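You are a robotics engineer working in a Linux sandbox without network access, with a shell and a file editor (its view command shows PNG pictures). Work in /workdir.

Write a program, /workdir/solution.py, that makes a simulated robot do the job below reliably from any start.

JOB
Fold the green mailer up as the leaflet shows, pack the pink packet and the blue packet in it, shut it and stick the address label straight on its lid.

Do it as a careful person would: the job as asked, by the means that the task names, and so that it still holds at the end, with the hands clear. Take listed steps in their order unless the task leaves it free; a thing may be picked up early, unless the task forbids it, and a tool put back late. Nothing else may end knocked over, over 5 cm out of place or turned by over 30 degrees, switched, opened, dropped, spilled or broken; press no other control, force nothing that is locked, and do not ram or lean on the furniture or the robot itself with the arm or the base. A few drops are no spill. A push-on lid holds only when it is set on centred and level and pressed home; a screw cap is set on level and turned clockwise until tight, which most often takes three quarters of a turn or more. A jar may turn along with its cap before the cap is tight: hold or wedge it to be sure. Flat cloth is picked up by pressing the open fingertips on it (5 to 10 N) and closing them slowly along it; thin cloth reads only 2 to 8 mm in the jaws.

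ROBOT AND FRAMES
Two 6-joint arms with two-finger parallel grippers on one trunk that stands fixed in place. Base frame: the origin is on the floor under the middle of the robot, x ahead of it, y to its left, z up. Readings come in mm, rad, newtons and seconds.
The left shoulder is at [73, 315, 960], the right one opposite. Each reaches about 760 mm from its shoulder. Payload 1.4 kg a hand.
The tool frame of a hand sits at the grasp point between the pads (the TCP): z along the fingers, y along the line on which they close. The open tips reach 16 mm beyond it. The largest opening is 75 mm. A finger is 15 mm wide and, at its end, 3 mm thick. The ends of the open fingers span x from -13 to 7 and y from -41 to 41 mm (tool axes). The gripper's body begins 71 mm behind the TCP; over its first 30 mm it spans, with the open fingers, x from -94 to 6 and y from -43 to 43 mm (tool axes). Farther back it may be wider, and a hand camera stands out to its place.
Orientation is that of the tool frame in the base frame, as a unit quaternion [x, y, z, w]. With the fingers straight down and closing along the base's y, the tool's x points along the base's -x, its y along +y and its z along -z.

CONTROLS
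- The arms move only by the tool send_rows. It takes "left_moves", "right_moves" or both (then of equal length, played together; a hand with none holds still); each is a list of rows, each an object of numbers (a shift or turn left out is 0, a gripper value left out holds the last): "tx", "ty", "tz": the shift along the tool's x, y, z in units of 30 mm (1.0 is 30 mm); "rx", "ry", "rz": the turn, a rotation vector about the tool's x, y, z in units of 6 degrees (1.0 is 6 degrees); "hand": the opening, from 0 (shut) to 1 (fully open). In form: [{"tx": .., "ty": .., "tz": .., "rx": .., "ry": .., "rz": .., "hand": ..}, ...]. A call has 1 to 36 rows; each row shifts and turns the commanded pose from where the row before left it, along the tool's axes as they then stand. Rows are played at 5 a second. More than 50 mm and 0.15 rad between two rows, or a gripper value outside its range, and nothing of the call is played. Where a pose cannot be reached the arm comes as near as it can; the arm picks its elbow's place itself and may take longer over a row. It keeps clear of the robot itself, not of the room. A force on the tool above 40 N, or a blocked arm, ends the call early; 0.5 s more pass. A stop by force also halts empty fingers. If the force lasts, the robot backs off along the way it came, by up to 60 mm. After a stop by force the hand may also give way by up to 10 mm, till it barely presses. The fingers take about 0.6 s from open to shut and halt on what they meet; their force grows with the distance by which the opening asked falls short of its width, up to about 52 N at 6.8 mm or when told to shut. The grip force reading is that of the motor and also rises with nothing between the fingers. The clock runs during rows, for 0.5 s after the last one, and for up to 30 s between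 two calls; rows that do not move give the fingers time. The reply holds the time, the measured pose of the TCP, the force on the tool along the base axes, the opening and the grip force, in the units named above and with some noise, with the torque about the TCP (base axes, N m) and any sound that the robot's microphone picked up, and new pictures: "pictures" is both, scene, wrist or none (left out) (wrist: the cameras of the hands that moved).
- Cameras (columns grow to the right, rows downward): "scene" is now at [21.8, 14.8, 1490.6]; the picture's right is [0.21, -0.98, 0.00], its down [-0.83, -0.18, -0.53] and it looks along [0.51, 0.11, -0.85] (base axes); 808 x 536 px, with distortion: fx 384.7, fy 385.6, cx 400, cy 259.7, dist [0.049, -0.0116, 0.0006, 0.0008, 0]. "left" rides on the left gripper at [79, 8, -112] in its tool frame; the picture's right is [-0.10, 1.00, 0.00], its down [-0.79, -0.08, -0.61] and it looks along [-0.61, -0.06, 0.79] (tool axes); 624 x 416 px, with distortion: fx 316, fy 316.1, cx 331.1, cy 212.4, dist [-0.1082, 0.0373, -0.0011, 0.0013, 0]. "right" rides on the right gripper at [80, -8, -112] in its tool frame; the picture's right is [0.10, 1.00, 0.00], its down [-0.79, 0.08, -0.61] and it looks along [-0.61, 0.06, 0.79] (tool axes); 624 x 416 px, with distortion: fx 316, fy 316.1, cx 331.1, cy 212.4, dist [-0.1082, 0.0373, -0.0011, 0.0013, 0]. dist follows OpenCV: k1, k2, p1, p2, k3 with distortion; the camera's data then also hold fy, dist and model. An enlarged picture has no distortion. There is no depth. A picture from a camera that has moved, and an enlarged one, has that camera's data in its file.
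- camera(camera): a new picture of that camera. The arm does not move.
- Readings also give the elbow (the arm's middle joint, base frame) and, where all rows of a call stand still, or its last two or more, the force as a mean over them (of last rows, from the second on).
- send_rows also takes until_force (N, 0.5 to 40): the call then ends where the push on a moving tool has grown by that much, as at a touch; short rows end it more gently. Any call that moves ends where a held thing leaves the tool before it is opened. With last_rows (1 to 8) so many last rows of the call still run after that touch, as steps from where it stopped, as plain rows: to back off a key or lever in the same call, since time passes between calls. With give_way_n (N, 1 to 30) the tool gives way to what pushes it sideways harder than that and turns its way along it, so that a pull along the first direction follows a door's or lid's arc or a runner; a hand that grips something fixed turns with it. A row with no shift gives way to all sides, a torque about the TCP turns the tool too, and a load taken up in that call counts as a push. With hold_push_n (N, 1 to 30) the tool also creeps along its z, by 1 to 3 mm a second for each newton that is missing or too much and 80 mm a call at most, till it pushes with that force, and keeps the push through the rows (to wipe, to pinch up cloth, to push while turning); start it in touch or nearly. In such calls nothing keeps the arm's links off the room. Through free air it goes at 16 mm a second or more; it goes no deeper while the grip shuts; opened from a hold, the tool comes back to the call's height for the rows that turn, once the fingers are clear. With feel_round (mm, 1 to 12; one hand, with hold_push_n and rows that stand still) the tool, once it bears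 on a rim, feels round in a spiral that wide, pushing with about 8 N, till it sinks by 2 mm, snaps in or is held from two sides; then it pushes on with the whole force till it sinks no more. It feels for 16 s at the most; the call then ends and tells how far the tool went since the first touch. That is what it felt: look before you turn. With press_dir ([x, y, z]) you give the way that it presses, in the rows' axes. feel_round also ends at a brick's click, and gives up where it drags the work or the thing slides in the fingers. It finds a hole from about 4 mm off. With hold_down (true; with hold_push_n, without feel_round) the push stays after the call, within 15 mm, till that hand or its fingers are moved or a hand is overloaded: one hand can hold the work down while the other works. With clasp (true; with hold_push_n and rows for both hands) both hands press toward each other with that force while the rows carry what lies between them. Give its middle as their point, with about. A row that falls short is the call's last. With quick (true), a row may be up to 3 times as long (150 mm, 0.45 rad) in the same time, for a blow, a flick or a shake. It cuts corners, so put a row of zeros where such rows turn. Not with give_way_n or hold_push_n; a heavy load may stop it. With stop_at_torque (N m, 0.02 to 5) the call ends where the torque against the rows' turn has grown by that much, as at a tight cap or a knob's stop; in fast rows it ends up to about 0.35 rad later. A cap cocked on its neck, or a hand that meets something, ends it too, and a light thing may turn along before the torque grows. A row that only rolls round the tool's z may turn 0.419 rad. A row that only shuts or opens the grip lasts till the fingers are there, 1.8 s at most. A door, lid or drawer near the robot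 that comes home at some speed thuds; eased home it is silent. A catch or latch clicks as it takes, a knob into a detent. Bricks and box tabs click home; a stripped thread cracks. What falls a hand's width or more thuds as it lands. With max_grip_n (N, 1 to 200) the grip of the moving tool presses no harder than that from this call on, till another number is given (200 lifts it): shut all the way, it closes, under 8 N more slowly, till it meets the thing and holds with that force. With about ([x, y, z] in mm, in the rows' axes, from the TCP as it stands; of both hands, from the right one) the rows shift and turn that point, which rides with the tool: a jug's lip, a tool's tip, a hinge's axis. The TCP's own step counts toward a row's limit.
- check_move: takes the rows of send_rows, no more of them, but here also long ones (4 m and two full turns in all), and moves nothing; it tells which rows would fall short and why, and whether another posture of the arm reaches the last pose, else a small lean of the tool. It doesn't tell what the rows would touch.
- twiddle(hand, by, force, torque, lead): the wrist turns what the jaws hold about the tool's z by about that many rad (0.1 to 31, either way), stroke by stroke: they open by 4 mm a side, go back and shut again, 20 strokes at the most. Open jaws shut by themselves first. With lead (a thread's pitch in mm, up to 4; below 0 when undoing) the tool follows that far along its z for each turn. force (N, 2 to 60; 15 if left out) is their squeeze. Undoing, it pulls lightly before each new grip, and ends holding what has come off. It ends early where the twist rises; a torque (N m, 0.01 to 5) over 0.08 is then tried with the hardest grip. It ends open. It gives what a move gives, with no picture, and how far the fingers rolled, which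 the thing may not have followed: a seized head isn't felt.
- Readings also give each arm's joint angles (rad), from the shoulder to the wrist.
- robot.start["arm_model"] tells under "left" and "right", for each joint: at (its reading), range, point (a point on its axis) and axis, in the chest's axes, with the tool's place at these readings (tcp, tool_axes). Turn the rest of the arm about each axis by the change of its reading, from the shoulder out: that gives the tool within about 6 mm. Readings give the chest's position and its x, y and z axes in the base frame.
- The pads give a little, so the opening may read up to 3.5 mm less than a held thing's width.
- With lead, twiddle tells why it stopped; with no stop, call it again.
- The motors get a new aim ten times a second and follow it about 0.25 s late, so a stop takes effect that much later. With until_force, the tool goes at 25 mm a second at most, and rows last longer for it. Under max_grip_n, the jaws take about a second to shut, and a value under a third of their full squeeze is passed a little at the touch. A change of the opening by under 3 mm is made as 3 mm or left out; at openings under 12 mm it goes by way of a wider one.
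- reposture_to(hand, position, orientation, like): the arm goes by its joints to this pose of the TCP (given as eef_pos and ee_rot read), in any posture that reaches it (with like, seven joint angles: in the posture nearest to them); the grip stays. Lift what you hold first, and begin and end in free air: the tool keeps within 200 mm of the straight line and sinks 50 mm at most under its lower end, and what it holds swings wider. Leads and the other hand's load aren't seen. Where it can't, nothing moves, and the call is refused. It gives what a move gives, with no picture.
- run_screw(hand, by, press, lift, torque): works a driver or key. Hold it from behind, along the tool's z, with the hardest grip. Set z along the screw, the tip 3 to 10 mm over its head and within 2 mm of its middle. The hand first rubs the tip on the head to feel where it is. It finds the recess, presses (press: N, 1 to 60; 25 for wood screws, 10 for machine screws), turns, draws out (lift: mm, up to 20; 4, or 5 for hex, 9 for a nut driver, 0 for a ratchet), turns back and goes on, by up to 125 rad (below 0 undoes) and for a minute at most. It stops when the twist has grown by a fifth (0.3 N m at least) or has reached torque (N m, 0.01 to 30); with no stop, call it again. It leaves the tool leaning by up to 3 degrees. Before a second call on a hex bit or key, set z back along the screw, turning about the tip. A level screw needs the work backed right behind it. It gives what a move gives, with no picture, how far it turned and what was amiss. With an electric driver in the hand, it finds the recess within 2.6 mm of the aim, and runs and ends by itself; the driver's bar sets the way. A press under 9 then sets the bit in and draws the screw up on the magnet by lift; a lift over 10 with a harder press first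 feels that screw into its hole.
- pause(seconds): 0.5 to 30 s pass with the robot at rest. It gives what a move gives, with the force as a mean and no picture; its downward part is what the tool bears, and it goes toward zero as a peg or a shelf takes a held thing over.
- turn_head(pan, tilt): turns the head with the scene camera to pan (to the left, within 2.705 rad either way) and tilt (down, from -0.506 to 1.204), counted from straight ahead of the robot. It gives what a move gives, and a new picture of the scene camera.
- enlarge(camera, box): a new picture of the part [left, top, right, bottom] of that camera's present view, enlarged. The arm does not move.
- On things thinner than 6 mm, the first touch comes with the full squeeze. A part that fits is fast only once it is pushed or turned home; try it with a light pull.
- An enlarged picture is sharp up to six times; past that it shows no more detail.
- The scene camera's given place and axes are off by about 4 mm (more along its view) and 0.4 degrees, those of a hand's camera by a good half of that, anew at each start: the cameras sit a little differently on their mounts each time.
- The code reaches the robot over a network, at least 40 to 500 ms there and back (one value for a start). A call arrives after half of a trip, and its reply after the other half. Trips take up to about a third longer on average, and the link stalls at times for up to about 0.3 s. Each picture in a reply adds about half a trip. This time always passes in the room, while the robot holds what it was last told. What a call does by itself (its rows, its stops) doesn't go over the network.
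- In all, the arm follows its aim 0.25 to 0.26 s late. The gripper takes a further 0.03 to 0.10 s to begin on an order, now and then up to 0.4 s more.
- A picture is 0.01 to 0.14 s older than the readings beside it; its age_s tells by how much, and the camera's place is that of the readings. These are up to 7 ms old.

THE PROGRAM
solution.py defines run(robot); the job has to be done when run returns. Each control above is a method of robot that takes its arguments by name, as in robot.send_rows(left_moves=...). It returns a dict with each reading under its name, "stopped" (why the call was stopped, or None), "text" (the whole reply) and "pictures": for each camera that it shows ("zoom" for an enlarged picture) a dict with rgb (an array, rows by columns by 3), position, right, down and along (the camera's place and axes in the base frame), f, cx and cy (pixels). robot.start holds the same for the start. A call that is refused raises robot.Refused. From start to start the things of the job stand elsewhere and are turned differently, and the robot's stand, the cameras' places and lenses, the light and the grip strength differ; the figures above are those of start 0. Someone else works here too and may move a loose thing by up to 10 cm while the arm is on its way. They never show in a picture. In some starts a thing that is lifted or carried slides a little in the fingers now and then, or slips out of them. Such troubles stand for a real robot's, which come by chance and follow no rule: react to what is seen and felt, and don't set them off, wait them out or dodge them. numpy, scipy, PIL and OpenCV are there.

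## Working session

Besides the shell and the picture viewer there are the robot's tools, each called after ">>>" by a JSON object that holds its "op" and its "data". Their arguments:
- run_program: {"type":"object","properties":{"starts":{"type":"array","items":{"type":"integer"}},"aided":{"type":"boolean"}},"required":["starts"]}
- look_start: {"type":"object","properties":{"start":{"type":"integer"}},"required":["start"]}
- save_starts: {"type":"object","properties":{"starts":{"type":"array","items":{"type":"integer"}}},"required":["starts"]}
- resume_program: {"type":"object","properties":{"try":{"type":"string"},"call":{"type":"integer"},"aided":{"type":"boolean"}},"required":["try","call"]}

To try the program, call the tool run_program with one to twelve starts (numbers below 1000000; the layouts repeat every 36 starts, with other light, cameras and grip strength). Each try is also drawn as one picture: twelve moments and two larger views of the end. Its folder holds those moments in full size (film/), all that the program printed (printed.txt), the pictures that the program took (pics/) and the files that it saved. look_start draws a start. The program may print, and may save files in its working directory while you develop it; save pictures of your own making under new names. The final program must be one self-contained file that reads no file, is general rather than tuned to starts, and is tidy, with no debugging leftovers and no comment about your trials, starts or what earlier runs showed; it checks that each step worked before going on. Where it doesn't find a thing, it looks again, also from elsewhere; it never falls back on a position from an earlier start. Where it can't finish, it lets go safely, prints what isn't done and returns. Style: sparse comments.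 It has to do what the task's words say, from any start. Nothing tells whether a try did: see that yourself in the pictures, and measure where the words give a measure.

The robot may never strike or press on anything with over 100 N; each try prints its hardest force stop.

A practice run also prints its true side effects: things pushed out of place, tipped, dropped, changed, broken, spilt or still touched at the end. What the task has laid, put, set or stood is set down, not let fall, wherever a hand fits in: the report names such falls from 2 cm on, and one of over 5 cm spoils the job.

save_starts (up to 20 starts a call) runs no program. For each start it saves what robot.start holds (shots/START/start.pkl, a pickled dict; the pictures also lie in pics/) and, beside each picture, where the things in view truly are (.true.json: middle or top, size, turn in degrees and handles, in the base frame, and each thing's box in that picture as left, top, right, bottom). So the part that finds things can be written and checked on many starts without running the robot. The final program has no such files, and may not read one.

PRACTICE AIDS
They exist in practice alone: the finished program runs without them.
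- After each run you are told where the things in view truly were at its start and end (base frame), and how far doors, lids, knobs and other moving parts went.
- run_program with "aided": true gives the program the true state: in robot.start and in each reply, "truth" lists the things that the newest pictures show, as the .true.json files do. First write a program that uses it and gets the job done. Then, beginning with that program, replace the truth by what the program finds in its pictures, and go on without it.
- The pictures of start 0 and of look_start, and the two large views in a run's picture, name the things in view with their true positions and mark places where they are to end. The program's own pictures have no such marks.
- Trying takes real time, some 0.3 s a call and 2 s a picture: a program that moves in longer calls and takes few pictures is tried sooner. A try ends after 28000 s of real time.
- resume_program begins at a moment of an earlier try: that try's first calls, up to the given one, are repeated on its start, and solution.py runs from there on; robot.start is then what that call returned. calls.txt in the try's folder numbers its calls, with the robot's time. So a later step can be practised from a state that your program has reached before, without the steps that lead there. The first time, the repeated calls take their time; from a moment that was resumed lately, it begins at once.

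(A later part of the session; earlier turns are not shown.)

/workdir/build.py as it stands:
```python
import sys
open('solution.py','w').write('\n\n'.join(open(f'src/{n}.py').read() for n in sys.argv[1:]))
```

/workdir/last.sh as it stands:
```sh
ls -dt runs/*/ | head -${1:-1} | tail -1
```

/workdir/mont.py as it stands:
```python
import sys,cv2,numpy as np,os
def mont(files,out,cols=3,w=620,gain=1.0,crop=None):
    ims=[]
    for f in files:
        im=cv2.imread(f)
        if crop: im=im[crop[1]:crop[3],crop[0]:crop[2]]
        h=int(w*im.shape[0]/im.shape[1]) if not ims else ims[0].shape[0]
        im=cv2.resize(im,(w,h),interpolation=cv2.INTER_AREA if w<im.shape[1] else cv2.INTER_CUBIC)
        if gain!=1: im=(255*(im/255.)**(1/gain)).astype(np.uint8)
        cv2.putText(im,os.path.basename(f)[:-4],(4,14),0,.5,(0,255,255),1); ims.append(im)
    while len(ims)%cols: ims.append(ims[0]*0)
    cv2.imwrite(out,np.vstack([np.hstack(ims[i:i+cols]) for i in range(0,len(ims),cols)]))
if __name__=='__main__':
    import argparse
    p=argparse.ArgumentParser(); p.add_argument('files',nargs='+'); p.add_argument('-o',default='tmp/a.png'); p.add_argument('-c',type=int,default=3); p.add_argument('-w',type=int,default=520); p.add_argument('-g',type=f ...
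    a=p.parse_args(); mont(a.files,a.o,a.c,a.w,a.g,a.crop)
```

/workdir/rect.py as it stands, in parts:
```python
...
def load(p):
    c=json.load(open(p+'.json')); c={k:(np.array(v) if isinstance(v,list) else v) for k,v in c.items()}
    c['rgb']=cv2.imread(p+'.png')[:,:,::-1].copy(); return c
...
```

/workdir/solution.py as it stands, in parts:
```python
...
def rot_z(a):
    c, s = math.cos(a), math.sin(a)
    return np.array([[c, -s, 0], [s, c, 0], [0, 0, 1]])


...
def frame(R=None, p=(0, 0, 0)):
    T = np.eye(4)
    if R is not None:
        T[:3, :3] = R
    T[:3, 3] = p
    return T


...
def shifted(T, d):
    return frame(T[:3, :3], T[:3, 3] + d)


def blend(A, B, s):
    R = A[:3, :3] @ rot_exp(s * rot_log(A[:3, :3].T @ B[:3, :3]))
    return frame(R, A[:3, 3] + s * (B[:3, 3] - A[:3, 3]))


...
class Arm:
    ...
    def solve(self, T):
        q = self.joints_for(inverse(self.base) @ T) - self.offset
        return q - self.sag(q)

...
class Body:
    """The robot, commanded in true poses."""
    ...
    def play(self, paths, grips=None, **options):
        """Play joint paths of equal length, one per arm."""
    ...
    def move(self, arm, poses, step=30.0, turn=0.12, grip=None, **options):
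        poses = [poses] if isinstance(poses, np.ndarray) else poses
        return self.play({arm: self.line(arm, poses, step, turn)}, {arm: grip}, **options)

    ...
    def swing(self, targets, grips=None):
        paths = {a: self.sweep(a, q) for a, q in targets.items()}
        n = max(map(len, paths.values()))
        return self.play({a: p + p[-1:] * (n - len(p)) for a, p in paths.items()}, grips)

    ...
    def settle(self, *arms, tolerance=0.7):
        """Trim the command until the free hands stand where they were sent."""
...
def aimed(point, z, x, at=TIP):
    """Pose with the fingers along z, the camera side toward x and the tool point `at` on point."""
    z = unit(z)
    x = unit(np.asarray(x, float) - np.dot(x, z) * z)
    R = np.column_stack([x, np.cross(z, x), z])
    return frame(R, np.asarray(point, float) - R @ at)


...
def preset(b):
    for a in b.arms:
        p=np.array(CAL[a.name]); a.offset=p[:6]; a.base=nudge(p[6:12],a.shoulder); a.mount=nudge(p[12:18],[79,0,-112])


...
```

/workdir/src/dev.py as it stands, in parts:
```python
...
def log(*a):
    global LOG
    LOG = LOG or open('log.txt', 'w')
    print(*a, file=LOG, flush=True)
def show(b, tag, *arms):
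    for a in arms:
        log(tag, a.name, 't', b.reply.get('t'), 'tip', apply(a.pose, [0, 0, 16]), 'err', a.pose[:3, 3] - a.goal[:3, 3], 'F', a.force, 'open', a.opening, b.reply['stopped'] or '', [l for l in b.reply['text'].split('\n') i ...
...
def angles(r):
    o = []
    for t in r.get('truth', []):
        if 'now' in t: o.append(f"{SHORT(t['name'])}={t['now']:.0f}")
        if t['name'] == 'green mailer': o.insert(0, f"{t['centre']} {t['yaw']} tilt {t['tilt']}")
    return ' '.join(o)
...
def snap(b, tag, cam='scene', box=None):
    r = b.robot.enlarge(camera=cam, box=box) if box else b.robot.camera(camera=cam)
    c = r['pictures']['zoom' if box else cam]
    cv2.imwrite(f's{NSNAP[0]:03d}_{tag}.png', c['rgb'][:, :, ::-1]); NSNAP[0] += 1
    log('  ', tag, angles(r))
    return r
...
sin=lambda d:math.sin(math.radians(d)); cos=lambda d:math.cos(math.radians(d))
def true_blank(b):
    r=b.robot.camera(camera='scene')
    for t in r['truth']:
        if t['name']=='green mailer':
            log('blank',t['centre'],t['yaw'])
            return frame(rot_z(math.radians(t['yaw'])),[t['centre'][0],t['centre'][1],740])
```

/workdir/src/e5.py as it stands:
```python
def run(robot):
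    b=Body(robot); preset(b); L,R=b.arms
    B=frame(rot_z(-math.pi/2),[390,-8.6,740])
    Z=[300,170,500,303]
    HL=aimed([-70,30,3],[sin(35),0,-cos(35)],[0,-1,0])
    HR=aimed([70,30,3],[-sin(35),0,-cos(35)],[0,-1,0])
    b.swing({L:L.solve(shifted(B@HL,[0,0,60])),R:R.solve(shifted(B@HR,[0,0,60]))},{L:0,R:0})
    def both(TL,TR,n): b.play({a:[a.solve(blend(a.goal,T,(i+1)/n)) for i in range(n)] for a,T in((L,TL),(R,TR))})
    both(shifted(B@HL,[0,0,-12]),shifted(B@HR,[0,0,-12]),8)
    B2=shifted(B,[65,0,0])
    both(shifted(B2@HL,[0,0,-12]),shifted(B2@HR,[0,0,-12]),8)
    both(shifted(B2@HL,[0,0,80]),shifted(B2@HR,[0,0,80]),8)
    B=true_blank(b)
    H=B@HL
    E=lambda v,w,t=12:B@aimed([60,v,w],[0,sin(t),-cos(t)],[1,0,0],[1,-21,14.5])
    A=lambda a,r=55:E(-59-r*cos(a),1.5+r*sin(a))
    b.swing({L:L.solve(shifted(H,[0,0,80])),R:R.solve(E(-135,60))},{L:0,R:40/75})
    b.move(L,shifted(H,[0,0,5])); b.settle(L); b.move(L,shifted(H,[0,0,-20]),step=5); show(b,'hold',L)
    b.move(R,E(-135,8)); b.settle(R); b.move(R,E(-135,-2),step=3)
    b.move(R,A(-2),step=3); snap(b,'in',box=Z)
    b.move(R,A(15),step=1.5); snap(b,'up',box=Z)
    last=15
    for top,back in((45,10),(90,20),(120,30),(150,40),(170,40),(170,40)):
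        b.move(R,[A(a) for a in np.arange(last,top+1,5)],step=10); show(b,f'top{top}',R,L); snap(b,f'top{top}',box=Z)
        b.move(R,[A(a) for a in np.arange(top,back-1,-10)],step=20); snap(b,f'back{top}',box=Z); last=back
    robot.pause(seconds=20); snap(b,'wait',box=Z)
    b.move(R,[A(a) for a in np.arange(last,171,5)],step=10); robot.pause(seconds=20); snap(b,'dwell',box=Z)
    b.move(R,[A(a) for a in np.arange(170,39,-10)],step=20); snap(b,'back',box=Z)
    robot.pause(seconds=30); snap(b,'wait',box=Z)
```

```bash
cd /workdir && d=$(sh last.sh); head -c 3000 $d/log.txt; python3 mont.py $d/s00[0-5]*.png -c 3 -w 520
```

```text
blank [430.0, -9.0, 742.0] -90.0
hold left t 18.6 tip [464.2  58.4 741.2] err [ 3.2 -1.5 19.2] F [-4.6  2.4  6.7] open 0.0  
   in [434.0, -14.0, 741.0] -89.0 tilt 0 lowal=0 lbear=0 fwal=0 rfear=0 lwtop=-0 bwal=0 liwal=-0 lfear=0 llwin=0 rowal=0 lid=-0
   up [435.0, -15.0, 741.0] -88.0 tilt 0 lowal=0 lbear=0 fwal=0 lwtop=-0 rfear=0 bwal=0 liwal=-0 lfear=0 llwin=0 rowal=0 lid=-0
top45 right t 31.4 tip [312.4 -65.4 775.3] err [0.6 2.4 0.8] F [-0.1 -0.4 -0.7] open 40.0  
top45 left t 31.4 tip [465.7  57.1 741.4] err [ 4.6 -2.7 19.4] F [-2.9  1.7  6.2] open 0.0  
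   top45 [435.0, -15.0, 741.0] -88.0 tilt 0 lowal=0 lbear=0 fwal=0 lwtop=-0 rfear=0 bwal=0 liwal=-0 lfear=0 llwin=0 rowal=0 lid=-0
   back45 [435.0, -15.0, 741.0] -88.0 tilt 0 lowal=0 lbear=0 fwal=0 lwtop=-0 rfear=0 bwal=0 liwal=-0 lfear=0 llwin=0 rowal=0 lid=-0
top90 right t 37.4 tip [352.5 -66.  792.2] err [1.7 1.8 1.5] F [-1.7 -1.2 -0.5] open 40.0  
top90 left t 37.4 tip [465.7  57.1 741.4] err [ 4.6 -2.7 19.4] F [-2.7  2.2  6.2] open 0.0  
   top90 [435.0, -15.0, 741.0] -88.0 tilt 0 lowal=0 lbear=0 fwal=0 lwtop=-0 rfear=0 bwal=0 liwal=-0 lfear=0 rowal=0 llwin=0 rwtop=-0
   back90 [435.0, -15.0, 741.0] -88.0 tilt 0 lowal=0 lbear=0 fwal=0 lwtop=-0 rfear=0 bwal=0 liwal=-0 lfear=0 llwin=0 rowal=0 lid=-0
top120 right t 45.0 tip [378.8 -67.3 786.3] err [0.5 0.5 3. ] F [-1.2  0.  -0.2] open 40.0  
top120 left t 45.0 tip [465.7  57.1 741.4] err [ 4.6 -2.7 19.4] F [-3.1  2.   6.4] open 0.0  
   top120 [435.0, -15.0, 741.0] -88.0 tilt 0 lowal=0 lbear=0 lwtop=-0 fwal=0 rfear=0 bwal=0 rowal=0 liwal=-0 lfear=0 rwtop=-0 llwin=0
   back120 [435.0, -15.0, 741.0] -88.0 tilt 0 lowal=0 lbear=0 fwal=0 lwtop=-0 rfear=0 bwal=0 liwal=-0 lfear=0 llwin=0 rowal=0 lid=-0
top150 right t 53.8 tip [400.1 -67.5 765.8] err [1.7 0.4 2.6] F [-0.9 -1.1  0.8] open 40.0  
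top150 left t 53.8 tip [465.7  57.1 741.4] err [ 4.6 -2.7 19.4] F [-3.9  1.7  5.9] open 0.0  
   top150 [435.0, -15.0, 741.0] -88.0 tilt 0 lowal=0 lbear=0 fwal=0 lwtop=-0 rfear=0 rowal=0 bwal=0 liwal=-0 rwtop=-0 lfear=0 rbear=0
   back150 [435.0, -15.0, 741.0] -88.0 tilt 0 lowal=0 lbear=0 fwal=0 lwtop=-0 rfear=0 bwal=0 liwal=-0 lfear=0 llwin=0 rowal=0 lid=-0
top170 right t 63.3 tip [406.7 -66.4 748.1] err [1.7 1.5 2.9] F [-1.7 -1.4  1.3] open 40.0  
top170 left t 63.3 tip [465.6  56.9 741.5] err [ 4.6 -2.8 19.5] F [-2.4  2.6  6.1] open 0.0  
   top170 [435.0, -15.0, 741.0] -88.0 tilt 0 lowal=0 lbear=0 fwal=0 rowal=0 lwtop=-0 rfear=0 bwal=0 rwtop=-0 liwal=-0 lfear=0 rbear=0
   back170 [435.0, -15.0, 741.0] -88.0 tilt 0 lowal=0 lbear=0 fwal=0 lwtop=-0 rfear=0 bwal=0 liwal=-0 lfear=0 llwin=0 rowal=0 lid=-0
top170 right t 73.3 tip [406.1 -66.4 748.4] err [1.1 1.5 3.1] F [-1.  -1.5  1.5] open 40.0  
top170 left t 73.3 tip [465.6  56.9 741.5] err [ 4.6 -2.8 19.5] F [-3.   2.2  6.1] open 0.0  
   top170 [435.0, -15.0, 741.0] -88.0 tilt 0 lowal=0 lbear=0 fwal=0 rowal=-0 lwtop=-0 rfear=0 bwal=0 rwtop=-0 liwal=-0 lfear=0 rbear=0
   back170 [435.0, -15.0, 741.0] -88.
```

View /workdir/tmp/a.png

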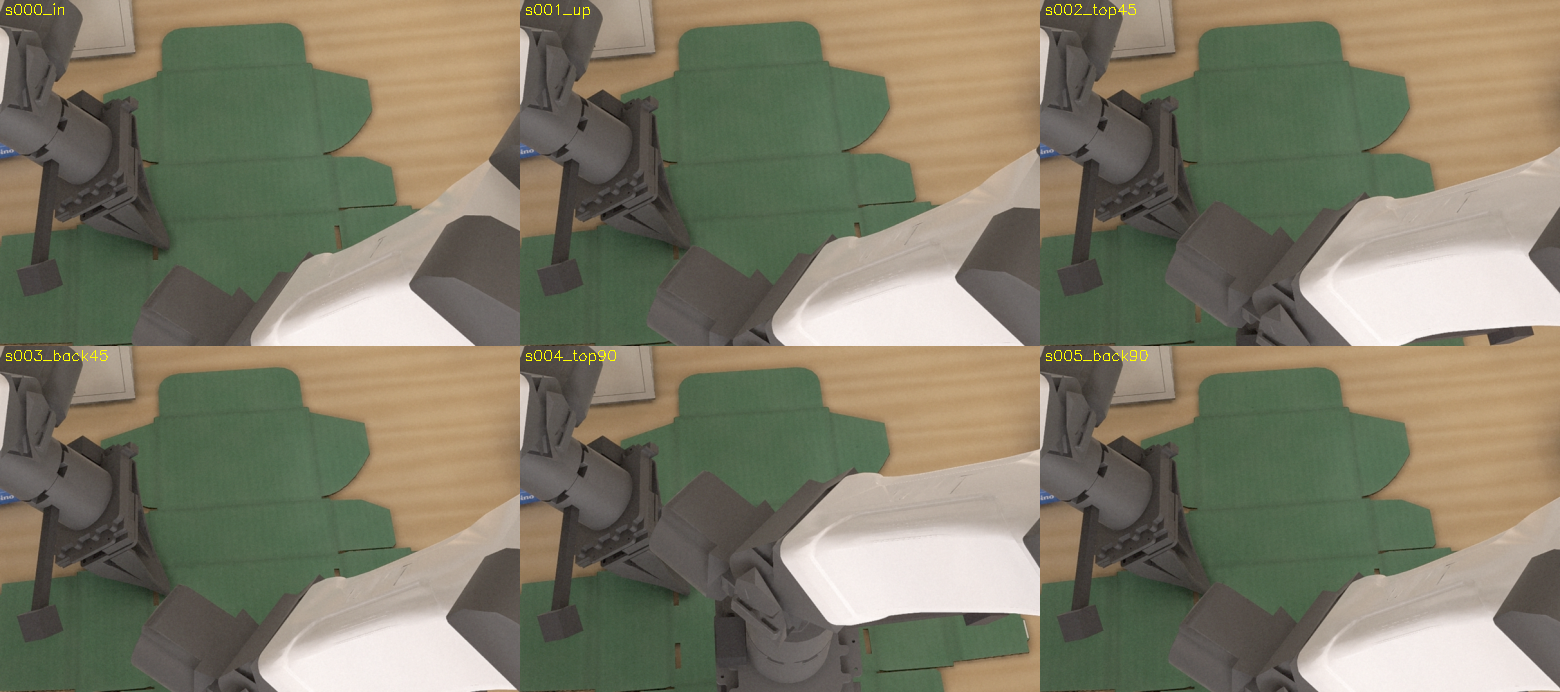

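```bash
cd /workdir && python3 -c "import mujoco" ; sed -i 's/\[1,-21,14.5\]/[1,21,14.5]/; s/t=12:B@/t=20:B@/; s/E(-135,-2),step=3)/E(-135,-5),step=3)/; s/b.move(R,A(-2),step=3)/b.move(R,E(-114,-5),step=3)/; s/B2=shifted(B,\[65,0,0\])/B2=shifted(B,[85,0,0])/' src/e5.py && python3 - <<'EOF'
import re
s=open('/workdir/src/dev.py').read()
s=s.replace("""        if 'now' in t: o.append""","""        if 'now' in t and abs(t['now'])>.5: o.append""")
open('/workdir/src/dev.py','w').write(s)
EOF
python3 build.py core dev cal25 e5
```

```text
(no output)
```

>>> {"op": "run_program", "data": {"starts": [25], "aided": true}}

```text
start 25: the program ran to its end; ended at 161 s after 53 calls; force stops 0; side effects: order box is still touched; picture: runs/016_start25/film.png
truly, at the start (base frame, mm): green mailer middle [390.0, -9.0, 742.0], turned -90.0 degrees; pink packet middle [367.0, 291.0, 749.0], turned -114.0 degrees; green mailer inside top [394.0, -9.0, 743.0], turned -90.0 degrees; blue packet middle [596.0, 221.0, 749.0], turned 99.0 degrees; address label middle [543.0, -362.0, 815.0], turned -86.0 degrees; green mailer right front ear middle [301.0, -120.0, 742.0], turned to -0.0 degrees (shut 90.0, open 0.0); green mailer right outer wall middle [390.0, -129.0, 742.0], turned to 0.0 degrees (shut 90.0, open 0.0); green mailer right wall top middle [390.0, -163.0, 742.0], turned to -0.0 degrees (shut 90.0, open 0.0); green mailer right inner wall middle [390.0, -198.0, 742.0], turned to -0.0 degrees (shut 90.0, open 0.0); green mailer front wall middle [300.0, -9.0, 742.0], turned to -0.0 degrees (shut 90.0, open 0.0); green mailer left front ear middle [301.0, 102.0, 742.0], turned to 0.0 degrees (shut 90.0, open 0.0); green mailer right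 back ear middle [479.0, -120.0, 742.0], turned to -0.0 degrees (shut 90.0, open 0.0); green mailer left wall top middle [390.0, 146.0, 742.0], turned to -0.0 degrees (shut 90.0, open 0.0); green mailer left outer wall middle [390.0, 111.0, 742.0], turned to 0.0 degrees (shut 90.0, open 0.0); green mailer left inner wall middle [390.0, 181.0, 742.0], turned to -0.0 degrees (shut 90.0, open 0.0); green mailer back wall middle [481.0, -8.0, 742.0], turned to -0.1 degrees (shut 90.0, open 0.0)
truly, at the end (base frame, mm): green mailer middle [446.0, -14.0, 741.0], turned -90.0 degrees; pink packet middle [367.0, 291.0, 749.0], turned -114.0 degrees; green mailer inside top [450.0, -14.0, 743.0], turned -90.0 degrees; blue packet middle [596.0, 221.0, 749.0], turned 99.0 degrees; address label middle [543.0, -362.0, 815.0], turned -86.0 degrees; green mailer left outer wall middle [446.0, 106.0, 741.0], turned to 0.0 degrees (shut 90.0, open 0.0); green mailer left back ear middle [535.0, 98.0, 742.0], turned to 0.0 degrees (shut 90.0, open 0.0); green mailer front wall middle [355.0, -14.0, 742.0], turned to -0.0 degrees (shut 90.0, open 0.0); green mailer right front ear middle [357.0, -125.0, 742.0], turned to 0.0 degrees (shut 90.0, open 0.0); green mailer left wall top middle [446.0, 141.0, 741.0], turned to -0.0 degrees (shut 90.0, open 0.0); green mailer back wall middle [536.0, -14.0, 741.0], turned to 0.0 degrees (shut 90.0, open 0.0); green mailer left inner wall middle [446.0, 175.0, 741.0], turned to 0.0 degrees (shut 90.0, open 0.0); green mailer right outer wall middle [446.0, -134.0, 742.0], turned to -0.0 degrees (shut 90.0, open 0.0); green mailer left front ear middle [356.0, 97.0, 742.0], turned to 0.0 degrees (shut 90.0, open 0.0); green mailer right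 wall top middle [446.0, -169.0, 741.0], turned to -0.0 degrees (shut 90.0, open 0.0); green mailer left lid wing middle [626.0, 87.0, 742.0], turned to 0.0 degrees (shut 90.0, open 0.0)
truly, parts that move: green mailer right front ear turns from 90 (shut) to 0 (open) degrees: -0 at the start, -0 to -0 on the way, 0 at the end; green mailer right outer wall turns from 90 (shut) to 0 (open) degrees: 0 at the start, 0 to 0 on the way, -0 at the end; green mailer right wall top turns from 90 (shut) to 0 (open) degrees: -0 at the start, -0 to -0 on the way, -0 at the end; green mailer right inner wall turns from 90 (shut) to 0 (open) degrees: -0 at the start, -0 to -0 on the way, 0 at the end; green mailer front wall turns from 90 (shut) to 0 (open) degrees: -0 at the start, -0 to -0 on the way, -0 at the end; green mailer left front ear turns from 90 (shut) to 0 (open) degrees: 0 at the start, 0 to 0 on the way, 0 at the end; green mailer right back ear turns from 90 (shut) to 0 (open) degrees: -0 at the start, -0 to -0 on the way, 0 at the end; green mailer left wall top turns from 90 (shut) to 0 (open) degrees: -0 at the start, -0 to -0 on the way, -0 at the end
```

```bash
cd /workdir && d=$(sh last.sh); grep -v left $d/log.txt | head -c 4000; python3 mont.py $d/film/*.png -c 4 -w 400
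```

```text
blank [443.0, -9.0, 742.0] -90.0
   in [444.0, -13.0, 741.0] -90.0 tilt 0
   up [445.0, -13.0, 741.0] -90.0 tilt 0
top45 right t 32.6 tip [365.4 -65.4 785.3] err [ 0.2  2.5 -0.8] F [-0.2 -0.6 -1.4] open 40.0  
   top45 [445.0, -13.0, 741.0] -90.0 tilt 0
   back45 [445.0, -13.0, 741.0] -90.0 tilt 0
top90 right t 38.5 tip [406.2 -65.3 803.9] err [1.9 2.5 1.6] F [-1.5 -2.3  1. ] open 40.0  
   top90 [445.0, -13.0, 741.0] -90.0 tilt 0
   back90 [445.0, -13.0, 741.0] -90.0 tilt 0
top120 right t 46.1 tip [432.5 -65.1 797.4] err [0.7 2.8 2.5] F [-2.8 -2.   0.1] open 40.0  
   top120 [445.0, -13.0, 741.0] -90.0 tilt 0
   back120 [445.0, -14.0, 741.0] -90.0 tilt 0
top150 right t 54.9 tip [454.1 -66.1 777.1] err [2.2 1.9 2.3] F [-1.8 -1.5  0. ] open 40.0  
   top150 [445.0, -14.0, 741.0] -90.0 tilt 0
   back150 [445.0, -14.0, 741.0] -90.0 tilt 0
top170 right t 64.5 tip [460.  -65.2 759.9] err [1.6 2.8 3. ] F [-0.7 -1.3  1.4] open 40.0  
   top170 [445.0, -14.0, 741.0] -90.0 tilt 0
   back170 [446.0, -14.0, 741.0] -90.0 tilt 0
top170 right t 74.7 tip [460.  -65.3 759.9] err [1.6 2.6 3.1] F [-2.7 -2.   1.8] open 40.0  
   top170 [446.0, -14.0, 741.0] -90.0 tilt 0
   back170 [446.0, -14.0, 741.0] -90.0 tilt 0
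   wait [446.0, -14.0, 741.0] -90.0 tilt 0
   dwell [446.0, -14.0, 741.0] -90.0 tilt 0
   back [446.0, -14.0, 741.0] -90.0 tilt 0
   wait [446.0, -14.0, 741.0] -90.0 tilt 0
```

```bash
cd /workdir && d=$(sh last.sh); head -20 $d/calls.txt | cut -c1-150; ls $d/pics | head -30; head -5 $d/log.txt
```

```text
1 2.5 s send_rows
2 4.7 s send_rows
3 7.0 s send_rows
4 9.2 s send_rows
5 9.3 s camera
6 13.7 s send_rows
7 14.9 s send_rows
8 15.8 s send_rows
9 16.6 s send_rows
10 17.4 s send_rows
11 19.1 s send_rows
12 20.1 s send_rows
13 21.0 s send_rows
14 21.8 s send_rows
15 22.7 s send_rows
16 24.3 s send_rows
17 26.6 s send_rows
18 26.7 s enlarge
19 30.3 s send_rows
20 30.4 s enlarge
000_left.json
000_left.png
000_right.json
000_right.png
000_scene.json
000_scene.png
006_scene.json
006_scene.png
022_zoom.json
022_zoom.png
024_zoom.json
024_zoom.png
027_zoom.json
027_zoom.png
029_zoom.json
029_zoom.png
032_zoom.json
032_zoom.png
034_zoom.json
034_zoom.png
037_zoom.json
037_zoom.png
039_zoom.json
039_zoom.png
042_zoom.json
042_zoom.png
044_zoom.json
044_zoom.png
047_zoom.json
047_zoom.png
blank [443.0, -9.0, 742.0] -90.0
hold left t 19.1 tip [475.   58.2 741.4] err [ 1.1 -1.5 19.3] F [-5.7  3.   8.4] open 0.0  
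   in [444.0, -13.0, 741.0] -90.0 tilt 0
   up [445.0, -13.0, 741.0] -90.0 tilt 0
top45 right t 32.6 tip [365.4 -65.4 785.3] err [ 0.2  2.5 -0.8] F [-0.2 -0.6 -1.4] open 40.0  
```

```bash
cd /workdir && cat >> src/dev.py <<'EOF'
import io, zlib
class Counted:
    def __init__(self, robot, n=0): self._r, self._n = robot, n; self.start, self.Refused = robot.start, robot.Refused
    def __getattr__(self, name):
        f = getattr(self._r, name)
        def call(**k):
            self._n += 1
            return f(**k)
        return call
class _P(pickle.Pickler):
    def persistent_id(self, o):
        if isinstance(o, Counted): return 'robot'
        if isinstance(o, type) and globals().get(o.__name__) is o and o.__module__ == Body.__module__: return o.__name__
def checkpoint(b, name):
    f = io.BytesIO(); keep = b.reply; b.reply = {k: v for k, v in keep.items() if k != 'pictures'}; _P(f).dump(b); b.reply = keep
    pickle.dump((b.robot._n, zlib.compress(f.getvalue())), open(f'ck_{name}.pkl', 'wb')); log('== ck', name, 'call', b.robot._n, 't', b.reply.get('t'))
def restore(robot):
    n, blob = pickle.loads(base64.b64decode(RESUME[1])); robot = Counted(robot, n)
    class U(pickle.Unpickler):
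        def persistent_load(self, k): return robot if k == 'robot' else globals()[k]
    return U(io.BytesIO(zlib.decompress(blob))).load()
def staged(robot, make, stages):
    names = [s.__name__ for s in stages]
    if RESUME: b = restore(robot); i = names.index(RESUME[2] or RESUME[0])
    else: b = make(Counted(robot)); i = 0
    for k, s in enumerate(stages[i:]):
        if k: checkpoint(b, s.__name__)
        s(b)
    checkpoint(b, 'end')
EOF
cat > build.py <<'EOF'
"""build.py part... [@RUN:checkpoint[:stage]]"""
import sys,glob,base64,pickle
parts=[a for a in sys.argv[1:] if a[0]!='@']; res=[a for a in sys.argv[1:] if a[0]=='@']
s='\n\n'.join(open(f'src/{n}.py').read() for n in parts)
if 'dev' in parts:
    r=None
    if res:
        run,ck,*st=res[0][1:].split(':'); d=glob.glob(f'runs/{int(run):03d}_*')[0]; raw=open(f'{d}/ck_{ck}.pkl','rb').read()
        r=(ck,base64.b64encode(raw).decode(),st[0] if st else None); print('resume',d,'call',pickle.loads(raw)[0])
    s+=f'\nRESUME={r!r}\n'
open('solution.py','w').write(s)
EOF
cat > src/e5.py <<'EOF'
Z=[300,170,500,303]
HL=aimed([-70,30,3],[sin(35),0,-cos(35)],[0,-1,0])
HR=aimed([70,30,3],[-sin(35),0,-cos(35)],[0,-1,0])
def make(robot):
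    b=Body(robot); preset(b); return b
def both(b,TL,TR,n): b.play({a:[a.solve(blend(a.goal,T,(i+1)/n)) for i in range(n)] for a,T in zip(b.arms,(TL,TR))})
def drag(b):
    L,R=b.arms
    B=frame(rot_z(-math.pi/2),[390,-8.6,740])
    b.swing({L:L.solve(shifted(B@HL,[0,0,60])),R:R.solve(shifted(B@HR,[0,0,60]))},{L:0,R:0})
    both(b,shifted(B@HL,[0,0,-12]),shifted(B@HR,[0,0,-12]),8)
    B2=shifted(B,[85,0,0])
    both(b,shifted(B2@HL,[0,0,-12]),shifted(B2@HR,[0,0,-12]),8)
    both(b,shifted(B2@HL,[0,0,80]),shifted(B2@HR,[0,0,80]),8)
    b.B=B=true_blank(b)
    H=B@HL
    b.swing({L:L.solve(shifted(H,[0,0,80])),R:R.solve(B@aimed([60,-135,60],[0,sin(20),-cos(20)],[1,0,0],[1,21,14.5]))},{L:0,R:40/75})
    b.move(L,shifted(H,[0,0,5])); b.settle(L); b.move(L,shifted(H,[0,0,-25]),step=5); show(b,'hold',L)
def lift(b):
    L,R=b.arms
    for t,pre in((20,10),(30,14),(38,14)):
        B=b.B
        E=lambda v,w:B@aimed([60,v,w],[0,sin(t),-cos(t)],[1,0,0],[1,21,14.5])
        try:
            b.move(R,E(-135,8)); b.settle(R); b.move(R,E(-135,-4),step=3); show(b,'down',R); snap(b,'down','right',[180,60,480,260])
            b.move(R,E(-122+pre,-4),step=3); show(b,'in',R); snap(b,'in','right',[180,60,480,260])
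            for w in(2,6,12):
                b.move(R,E(-122+pre,w),step=1.5); show(b,'up',R); snap(b,'up','right',[180,60,480,260])
            b.move(R,E(-135,20))
        except Failed as e: log(e)
def run(robot): staged(robot,make,[drag,lift])
EOF
python3 build.py core dev cal25 e5
```

```text
(no output)
```

>>> {"op": "run_program", "data": {"starts": [25], "aided": true}}

```text
start 25: the program ran to its end; ended at 62 s after 56 calls; force stops 0; side effects: order box is still touched; picture: runs/017_start25/film.png
truly, at the start (base frame, mm): green mailer middle [390.0, -9.0, 742.0], turned -90.0 degrees; pink packet middle [367.0, 291.0, 749.0], turned -114.0 degrees; green mailer inside top [394.0, -9.0, 743.0], turned -90.0 degrees; blue packet middle [596.0, 221.0, 749.0], turned 99.0 degrees; address label middle [543.0, -362.0, 815.0], turned -86.0 degrees; green mailer right front ear middle [301.0, -120.0, 742.0], turned to -0.0 degrees (shut 90.0, open 0.0); green mailer right outer wall middle [390.0, -129.0, 742.0], turned to 0.0 degrees (shut 90.0, open 0.0); green mailer right wall top middle [390.0, -163.0, 742.0], turned to -0.0 degrees (shut 90.0, open 0.0); green mailer right inner wall middle [390.0, -198.0, 742.0], turned to -0.0 degrees (shut 90.0, open 0.0); green mailer front wall middle [300.0, -9.0, 742.0], turned to -0.0 degrees (shut 90.0, open 0.0); green mailer left front ear middle [301.0, 102.0, 742.0], turned to 0.0 degrees (shut 90.0, open 0.0); green mailer right back ear middle [479.0, -120.0, 742.0], turned to -0.0 degrees (shut 90.0, open 0.0); green mailer left wall top middle [390.0, 146.0, 742.0], turned to -0.0 degrees (shut 90.0, open 0.0); green mailer left outer wall middle [390.0, 111.0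, 742.0], turned to 0.0 degrees (shut 90.0, open 0.0); green mailer left inner wall middle [390.0, 181.0, 742.0], turned to -0.0 degrees (shut 90.0, open 0.0); green mailer back wall middle [481.0, -8.0, 742.0], turned to -0.1 degrees (shut 90.0, open 0.0)
truly, at the end (base frame, mm): green mailer middle [454.0, -19.0, 741.0], turned -85.0 degrees; pink packet middle [367.0, 291.0, 749.0], turned -114.0 degrees; green mailer inside top [458.0, -18.0, 743.0], turned -85.0 degrees; blue packet middle [596.0, 221.0, 749.0], turned 99.0 degrees; address label middle [543.0, -362.0, 815.0], turned -86.0 degrees; green mailer left outer wall middle [444.0, 101.0, 742.0], turned to 0.0 degrees (shut 90.0, open 0.0); green mailer left back ear middle [534.0, 100.0, 742.0], turned to 0.0 degrees (shut 90.0, open 0.0); green mailer front wall middle [364.0, -26.0, 742.0], turned to 0.1 degrees (shut 90.0, open 0.0); green mailer left wall top middle [441.0, 136.0, 742.0], turned to -0.0 degrees (shut 90.0, open 0.0); green mailer back wall middle [545.0, -11.0, 741.0], turned to 0.0 degrees (shut 90.0, open 0.0); green mailer right front ear middle [375.0, -137.0, 742.0], turned to 0.0 degrees (shut 90.0, open 0.0); green mailer left inner wall middle [439.0, 170.0, 742.0], turned to 0.0 degrees (shut 90.0, open 0.0); green mailer left front ear middle [356.0, 85.0, 742.0], turned to -0.0 degrees (shut 90.0, open 0.0); green mailer left lid wing middle [625.0, 96.0, 742.0], turned to 0.0 degrees (shut 90.0, open 0.0); green mailer lid middle [633.0, -4.0, 741.0], turned to -0.0 degrees (shut 90.0, open 0.0); green mailer right outer wall middle [464.0, -138.0, 742.0], turned to 0.0 degrees (shut 90.0, open 0.0)
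truly, parts that move: green mailer right front ear turns from 90 (shut) to 0 (open) degrees: -0 at the start, -0 to -0 on the way, 0 at the end; green mailer right outer wall turns from 90 (shut) to 0 (open) degrees: 0 at the start, 0 to 0 on the way, 0 at the end; green mailer right wall top turns from 90 (shut) to 0 (open) degrees: -0 at the start, -0 to -0 on the way, -0 at the end; green mailer right inner wall turns from 90 (shut) to 0 (open) degrees: -0 at the start, -0 to -0 on the way, 0 at the end; green mailer front wall turns from 90 (shut) to 0 (open) degrees: -0 at the start, -0 to 0.1 on the way, 0.1 at the end; green mailer left front ear turns from 90 (shut) to 0 (open) degrees: 0 at the start, 0 to 0 on the way, -0 at the end; green mailer right back ear turns from 90 (shut) to 0 (open) degrees: -0 at the start, -0 to -0 on the way, 0 at the end; green mailer left wall top turns from 90 (shut) to 0 (open) degrees: -0 at the start, -0 to -0 on the way, -0 at the end
```

```bash
cd /workdir && d=$(sh last.sh); cat $d/log.txt | head -c 4000; python3 mont.py $d/s0*.png -c 5 -w 330
```

```text
blank [442.0, -10.0, 742.0] -90.0
hold left t 19.4 tip [476.6  55.2 740.9] err [ 3.8 -3.4 23.7] F [-4.9  2.6  7.5] open 0.0  
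== ck lift call 11 t 19.4
down right t 24.4 tip [329.7 -68.5 746.4] err [2.4 0.5 4.6] F [-2.2 -1.9  5.3] open 40.0  
   down [444.0, -14.0, 741.0] -90.0 tilt 0
in right t 26.8 tip [340.2 -66.  745.8] err [-9.4  2.9  4.2] F [-3.4 -1.   5.1] open 40.0  
   in [444.0, -14.0, 741.0] -90.0 tilt 0
up right t 28.7 tip [347.6 -65.8 748.1] err [-2.3  3.   0.4] F [-1.7 -1.1  0. ] open 40.0  
   up [449.0, -16.0, 741.0] -88.0 tilt 0
up right t 30.2 tip [348.  -65.3 750.4] err [-2.   3.5 -1.3] F [-0.3  0.3 -1.1] open 40.0  
   up [449.0, -16.0, 741.0] -88.0 tilt 0
up right t 32.0 tip [350.8 -62.3 758.1] err [0.7 6.4 0.4] F [-0.7  0.2 -1. ] open 40.0  
   up [449.0, -16.0, 741.0] -88.0 tilt 0
down right t 38.3 tip [326.9 -70.7 750.9] err [ 0.9 -1.5  5.7] F [-2.1 -0.3  4.6] open 40.0  
   down [449.0, -16.0, 741.0] -88.0 tilt 0
in right t 41.2 tip [345.7 -65.6 749.9] err [-6.9  3.4  4.9] F [-5.  -1.2  5.5] open 40.0  
   in [449.0, -16.0, 741.0] -88.0 tilt 0
up right t 43.0 tip [350.2 -65.1 751.7] err [-2.5  3.8  0.6] F [-0.1  0.8 -0.9] open 40.0  
   up [452.0, -17.0, 741.0] -87.0 tilt 0
up right t 44.5 tip [351.9 -65.1 754.5] err [-0.8  3.9 -0.6] F [ 0.   0.4 -1. ] open 40.0  
   up [452.0, -17.0, 741.0] -87.0 tilt 0
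up right t 46.4 tip [352.3 -64.9 759.6] err [-0.4  4.  -1.5] F [ 0.2  0.  -1. ] open 40.0  
   up [452.0, -17.0, 741.0] -87.0 tilt 0
down right t 52.5 tip [325.3 -68.4 752.7] err [0.7 0.7 4.9] F [-1.7 -0.6  4.8] open 39.8  
   down [452.0, -17.0, 741.0] -87.0 tilt 0
in right t 55.3 tip [350.7 -64.6 753. ] err [-0.8  4.3  5.2] F [-2.2 -1.2  2.9] open 40.0  
   in [454.0, -18.0, 741.0] -86.0 tilt 0
up right t 57.2 tip [351.6 -64.5 754.6] err [0.2 4.4 0.9] F [ 0.   0.7 -0.9] open 40.0  
   up [454.0, -18.0, 741.0] -85.0 tilt 0
up right t 58.7 tip [352.6 -62.6 759.6] err [1.1 6.2 1.8] F [-0.3  1.3 -2.4] open 40.0  
   up [454.0, -18.0, 741.0] -85.0 tilt 0
up right t 60.5 tip [353.1 -62.7 766.8] err [1.6 6.  3. ] F [ 1.6  2.1 -1. ] open 40.0  
   up [454.0, -18.0, 741.0] -85.0 tilt 0
== ck end call 56 t 61.6
```

View /workdir/tmp/a.png

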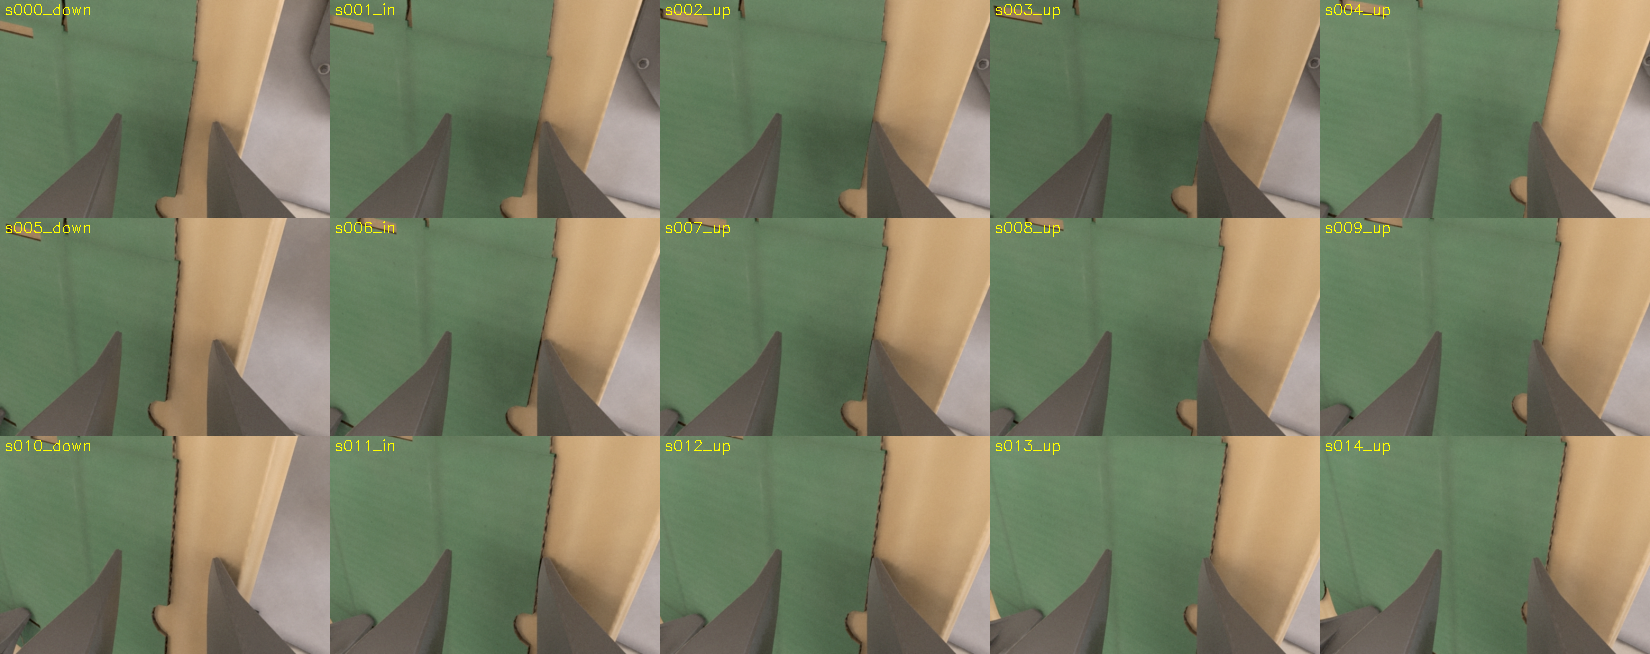

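```bash
cd /workdir && python3 - <<'EOF'
s=open('src/e5.py').read()
s=s[:s.index('def lift')]+'''def lift(b):
    L,R=b.arms; B=b.B
    b.move(L,shifted(L.goal,[0,0,60])); B=true_blank(b)
    H=B@aimed([50,42,3],[sin(45),0,-cos(45)],[0,-1,0])
    b.move(L,[shifted(H,[0,0,30]),shifted(H,[0,0,5])]); b.settle(L); b.move(L,shifted(H,[0,0,-25]),step=5); show(b,'hold',L)
    t=25
    E=lambda v,w:B@aimed([50,v,w],[0,sin(t),-cos(t)],[1,0,0],[1,21,14.5])
    A=lambda a,r=52:E(-59-r*cos(a),1.5+r*sin(a))
    b.move(R,E(-135,8)); b.settle(R); b.move(R,E(-135,-3),step=3); show(b,'down',R)
    b.move(R,E(-110,-3),step=3); show(b,'in',R); snap(b,'in','right',[180,60,480,260])
    for w in(2,6,12):
        b.move(R,E(-110,w),step=1.5); show(b,'up',R); snap(b,'up','right',[180,60,480,260])
    last=15
    for top,back in((45,10),(90,20),(120,30),(150,40),(170,40)):
        b.move(R,[A(a) for a in np.arange(last,top+1,5)],step=10); show(b,f'top{top}',R); snap(b,f'top{top}','right')
        b.move(R,[A(a) for a in np.arange(top,back-1,-10)],step=20); snap(b,f'back{top}','right'); last=back
    b.robot.pause(seconds=20); snap(b,'wait','right')
def run(robot): staged(robot,make,[drag,lift])
'''
open('src/e5.py','w').write(s)
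EOF
python3 build.py core dev cal25 e5 @17:lift
```

```text
resume runs/017_start25 call 11
```

>>> {"op": "resume_program", "data": {"try": "runs/017_start25", "call": 11, "aided": true}}

```text
start 25: the program ran to its end; ended at 97 s after 41 calls; force stops 0; side effects: order box is still touched; picture: runs/018_start25/film.png
truly, at the start (base frame, mm): green mailer middle [390.0, -9.0, 742.0], turned -90.0 degrees; pink packet middle [367.0, 291.0, 749.0], turned -114.0 degrees; green mailer inside top [394.0, -9.0, 743.0], turned -90.0 degrees; blue packet middle [596.0, 221.0, 749.0], turned 99.0 degrees; address label middle [543.0, -362.0, 815.0], turned -86.0 degrees; green mailer right front ear middle [301.0, -120.0, 742.0], turned to -0.0 degrees (shut 90.0, open 0.0); green mailer right outer wall middle [390.0, -129.0, 742.0], turned to 0.0 degrees (shut 90.0, open 0.0); green mailer right wall top middle [390.0, -163.0, 742.0], turned to -0.0 degrees (shut 90.0, open 0.0); green mailer right inner wall middle [390.0, -198.0, 742.0], turned to -0.0 degrees (shut 90.0, open 0.0); green mailer front wall middle [300.0, -9.0, 742.0], turned to -0.0 degrees (shut 90.0, open 0.0); green mailer left front ear middle [301.0, 102.0, 742.0], turned to 0.0 degrees (shut 90.0, open 0.0); green mailer right back ear middle [479.0, -120.0, 742.0], turned to -0.0 degrees (shut 90.0, open 0.0); green mailer left wall top middle [390.0, 146.0, 742.0], turned to -0.0 degrees (shut 90.0, open 0.0); green mailer left outer wall middle [390.0, 111.0, 742.0], turned to 0.0 degrees (shut 90.0, open 0.0); green mailer left inner wall middle [390.0, 181.0, 742.0], turned to -0.0 degrees (shut 90.0, open 0.0); green mailer back wall middle [481.0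, -8.0, 742.0], turned to -0.1 degrees (shut 90.0, open 0.0)
truly, at the end (base frame, mm): green mailer middle [449.0, -16.0, 741.0], turned -90.0 degrees; pink packet middle [367.0, 291.0, 749.0], turned -114.0 degrees; green mailer inside top [453.0, -16.0, 743.0], turned -90.0 degrees; blue packet middle [596.0, 221.0, 749.0], turned 99.0 degrees; address label middle [543.0, -362.0, 815.0], turned -86.0 degrees; green mailer back wall middle [539.0, -16.0, 741.0], turned to -0.0 degrees (shut 90.0, open 0.0); green mailer front wall middle [358.0, -17.0, 742.0], turned to 0.7 degrees (shut 90.0, open 0.0); green mailer right back ear middle [538.0, -127.0, 742.0], turned to 0.0 degrees (shut 90.0, open 0.0); green mailer right front ear middle [360.0, -128.0, 742.0], turned to 0.0 degrees (shut 90.0, open 0.0); green mailer right outer wall middle [449.0, -136.0, 741.0], turned to 0.0 degrees (shut 90.0, open 0.0); green mailer right wall top middle [449.0, -171.0, 741.0], turned to -0.0 degrees (shut 90.0, open 0.0); green mailer lid middle [628.0, -15.0, 741.0], turned to -0.0 degrees (shut 90.0, open 0.0); green mailer right lid wing middle [629.0, -116.0, 742.0], turned to 0.0 degrees (shut 90.0, open 0.0); green mailer right inner wall middle [450.0, -205.0, 741.0], turned to 0.0 degrees (shut 90.0, open 0.0); green mailer left back ear middle [537.0, 96.0, 742.0], turned to 0.0 degrees (shut 90.0, open 0.0); green mailer left front ear middle [359.0, 95.0, 742.0], turned to 0.0 degrees (shut 90.0, open 0.0)
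truly, parts that move: green mailer right front ear turns from 90 (shut) to 0 (open) degrees: -0 at the start, -0 to -0 on the way, 0 at the end; green mailer right outer wall turns from 90 (shut) to 0 (open) degrees: 0 at the start, 0 to 0 on the way, 0 at the end; green mailer right wall top turns from 90 (shut) to 0 (open) degrees: -0 at the start, -0 to -0 on the way, -0 at the end; green mailer right inner wall turns from 90 (shut) to 0 (open) degrees: -0 at the start, -0 to -0 on the way, 0 at the end; green mailer front wall turns from 90 (shut) to 0 (open) degrees: -0 at the start, -0 to 0.7 on the way, 0.7 at the end; green mailer left front ear turns from 90 (shut) to 0 (open) degrees: 0 at the start, 0 to 0 on the way, 0 at the end; green mailer right back ear turns from 90 (shut) to 0 (open) degrees: -0 at the start, -0 to -0 on the way, 0 at the end; green mailer left wall top turns from 90 (shut) to 0 (open) degrees: -0 at the start, -0 to -0 on the way, -0 at the end
```

```bash
cd /workdir && d=$(sh last.sh); cat $d/log.txt | head -c 4000; python3 mont.py $d/s0*.png -c 5 -w 330
```

```text
blank [444.0, -14.0, 741.0] -90.0
hold left t 26.2 tip [490.3 -72.5 741.9] err [ 3.4 -6.8 24.2] F [-0.9  0.7  3.6] open 0.0  
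down right t 31.2 tip [330.8 -61.9 748.4] err [2.1 1.  3.8] F [-1.1 -1.3  4.3] open 40.0  
in right t 33.6 tip [344.2 -60.8 747.9] err [-9.   2.   3.6] F [-3.5 -1.8  3.7] open 40.0  
   in [447.0, -16.0, 742.0] -90.0 tilt 0
up right t 35.3 tip [345.8 -61.6 749.5] err [-7.4  1.3  0.2] F [-2.3 -0.2 -0.6] open 40.0  
   up [448.0, -16.0, 742.0] -90.0 tilt 0
up right t 36.8 tip [346.6 -62.3 750.4] err [-6.5  0.6 -2.8] F [-1.8 -0.2 -1.3] open 40.0  
   up [449.0, -16.0, 741.0] -90.0 tilt 0 fwal=1
up right t 38.6 tip [350.4 -60.4 756.5] err [-2.9  2.4 -2.8] F [-0.4  0.1 -1. ] open 40.0  
   up [449.0, -16.0, 741.0] -90.0 tilt 0 fwal=1
top45 right t 40.9 tip [369.3 -58.7 785.5] err [ 1.4  4.  -0.2] F [ 0.3 -0.2 -0.1] open 40.0  
   top45 [449.0, -16.0, 741.0] -90.0 tilt 0 fwal=1
   back45 [449.0, -16.0, 741.0] -90.0 tilt 0 fwal=1
top90 right t 46.8 tip [407.  -59.6 804.5] err [2.3 3.2 3.4] F [-2.3 -2.3  0.3] open 40.0  
   top90 [449.0, -16.0, 741.0] -90.0 tilt 0 fwal=1
   back90 [449.0, -16.0, 741.0] -90.0 tilt 0 fwal=1
top120 right t 54.3 tip [433.1 -60.3 796.6] err [2.4 2.5 2.5] F [-1.1 -1.6  0.3] open 40.0  
   top120 [449.0, -16.0, 741.0] -90.0 tilt 0 fwal=1
   back120 [449.0, -16.0, 741.0] -90.0 tilt 0 fwal=1
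top150 right t 63.0 tip [449.6 -58.4 780.1] err [0.  4.4 5.2] F [-4.4 -2.5  3.7] open 40.0  
   top150 [449.0, -16.0, 741.0] -90.0 tilt 0 fwal=1
   back150 [449.0, -16.0, 741.0] -90.0 tilt 0 fwal=1
top170 right t 72.6 tip [455.8 -53.8 770.5] err [ 0.1  8.7 12.5] F [-5.  -2.8  6.1] open 40.0  
   top170 [449.0, -16.0, 741.0] -90.0 tilt 0 fwal=1
   back170 [449.0, -16.0, 741.0] -90.0 tilt 0 fwal=1
   wait [449.0, -16.0, 741.0] -90.0 tilt 0 fwal=1
== ck end call 52 t 76.2
```

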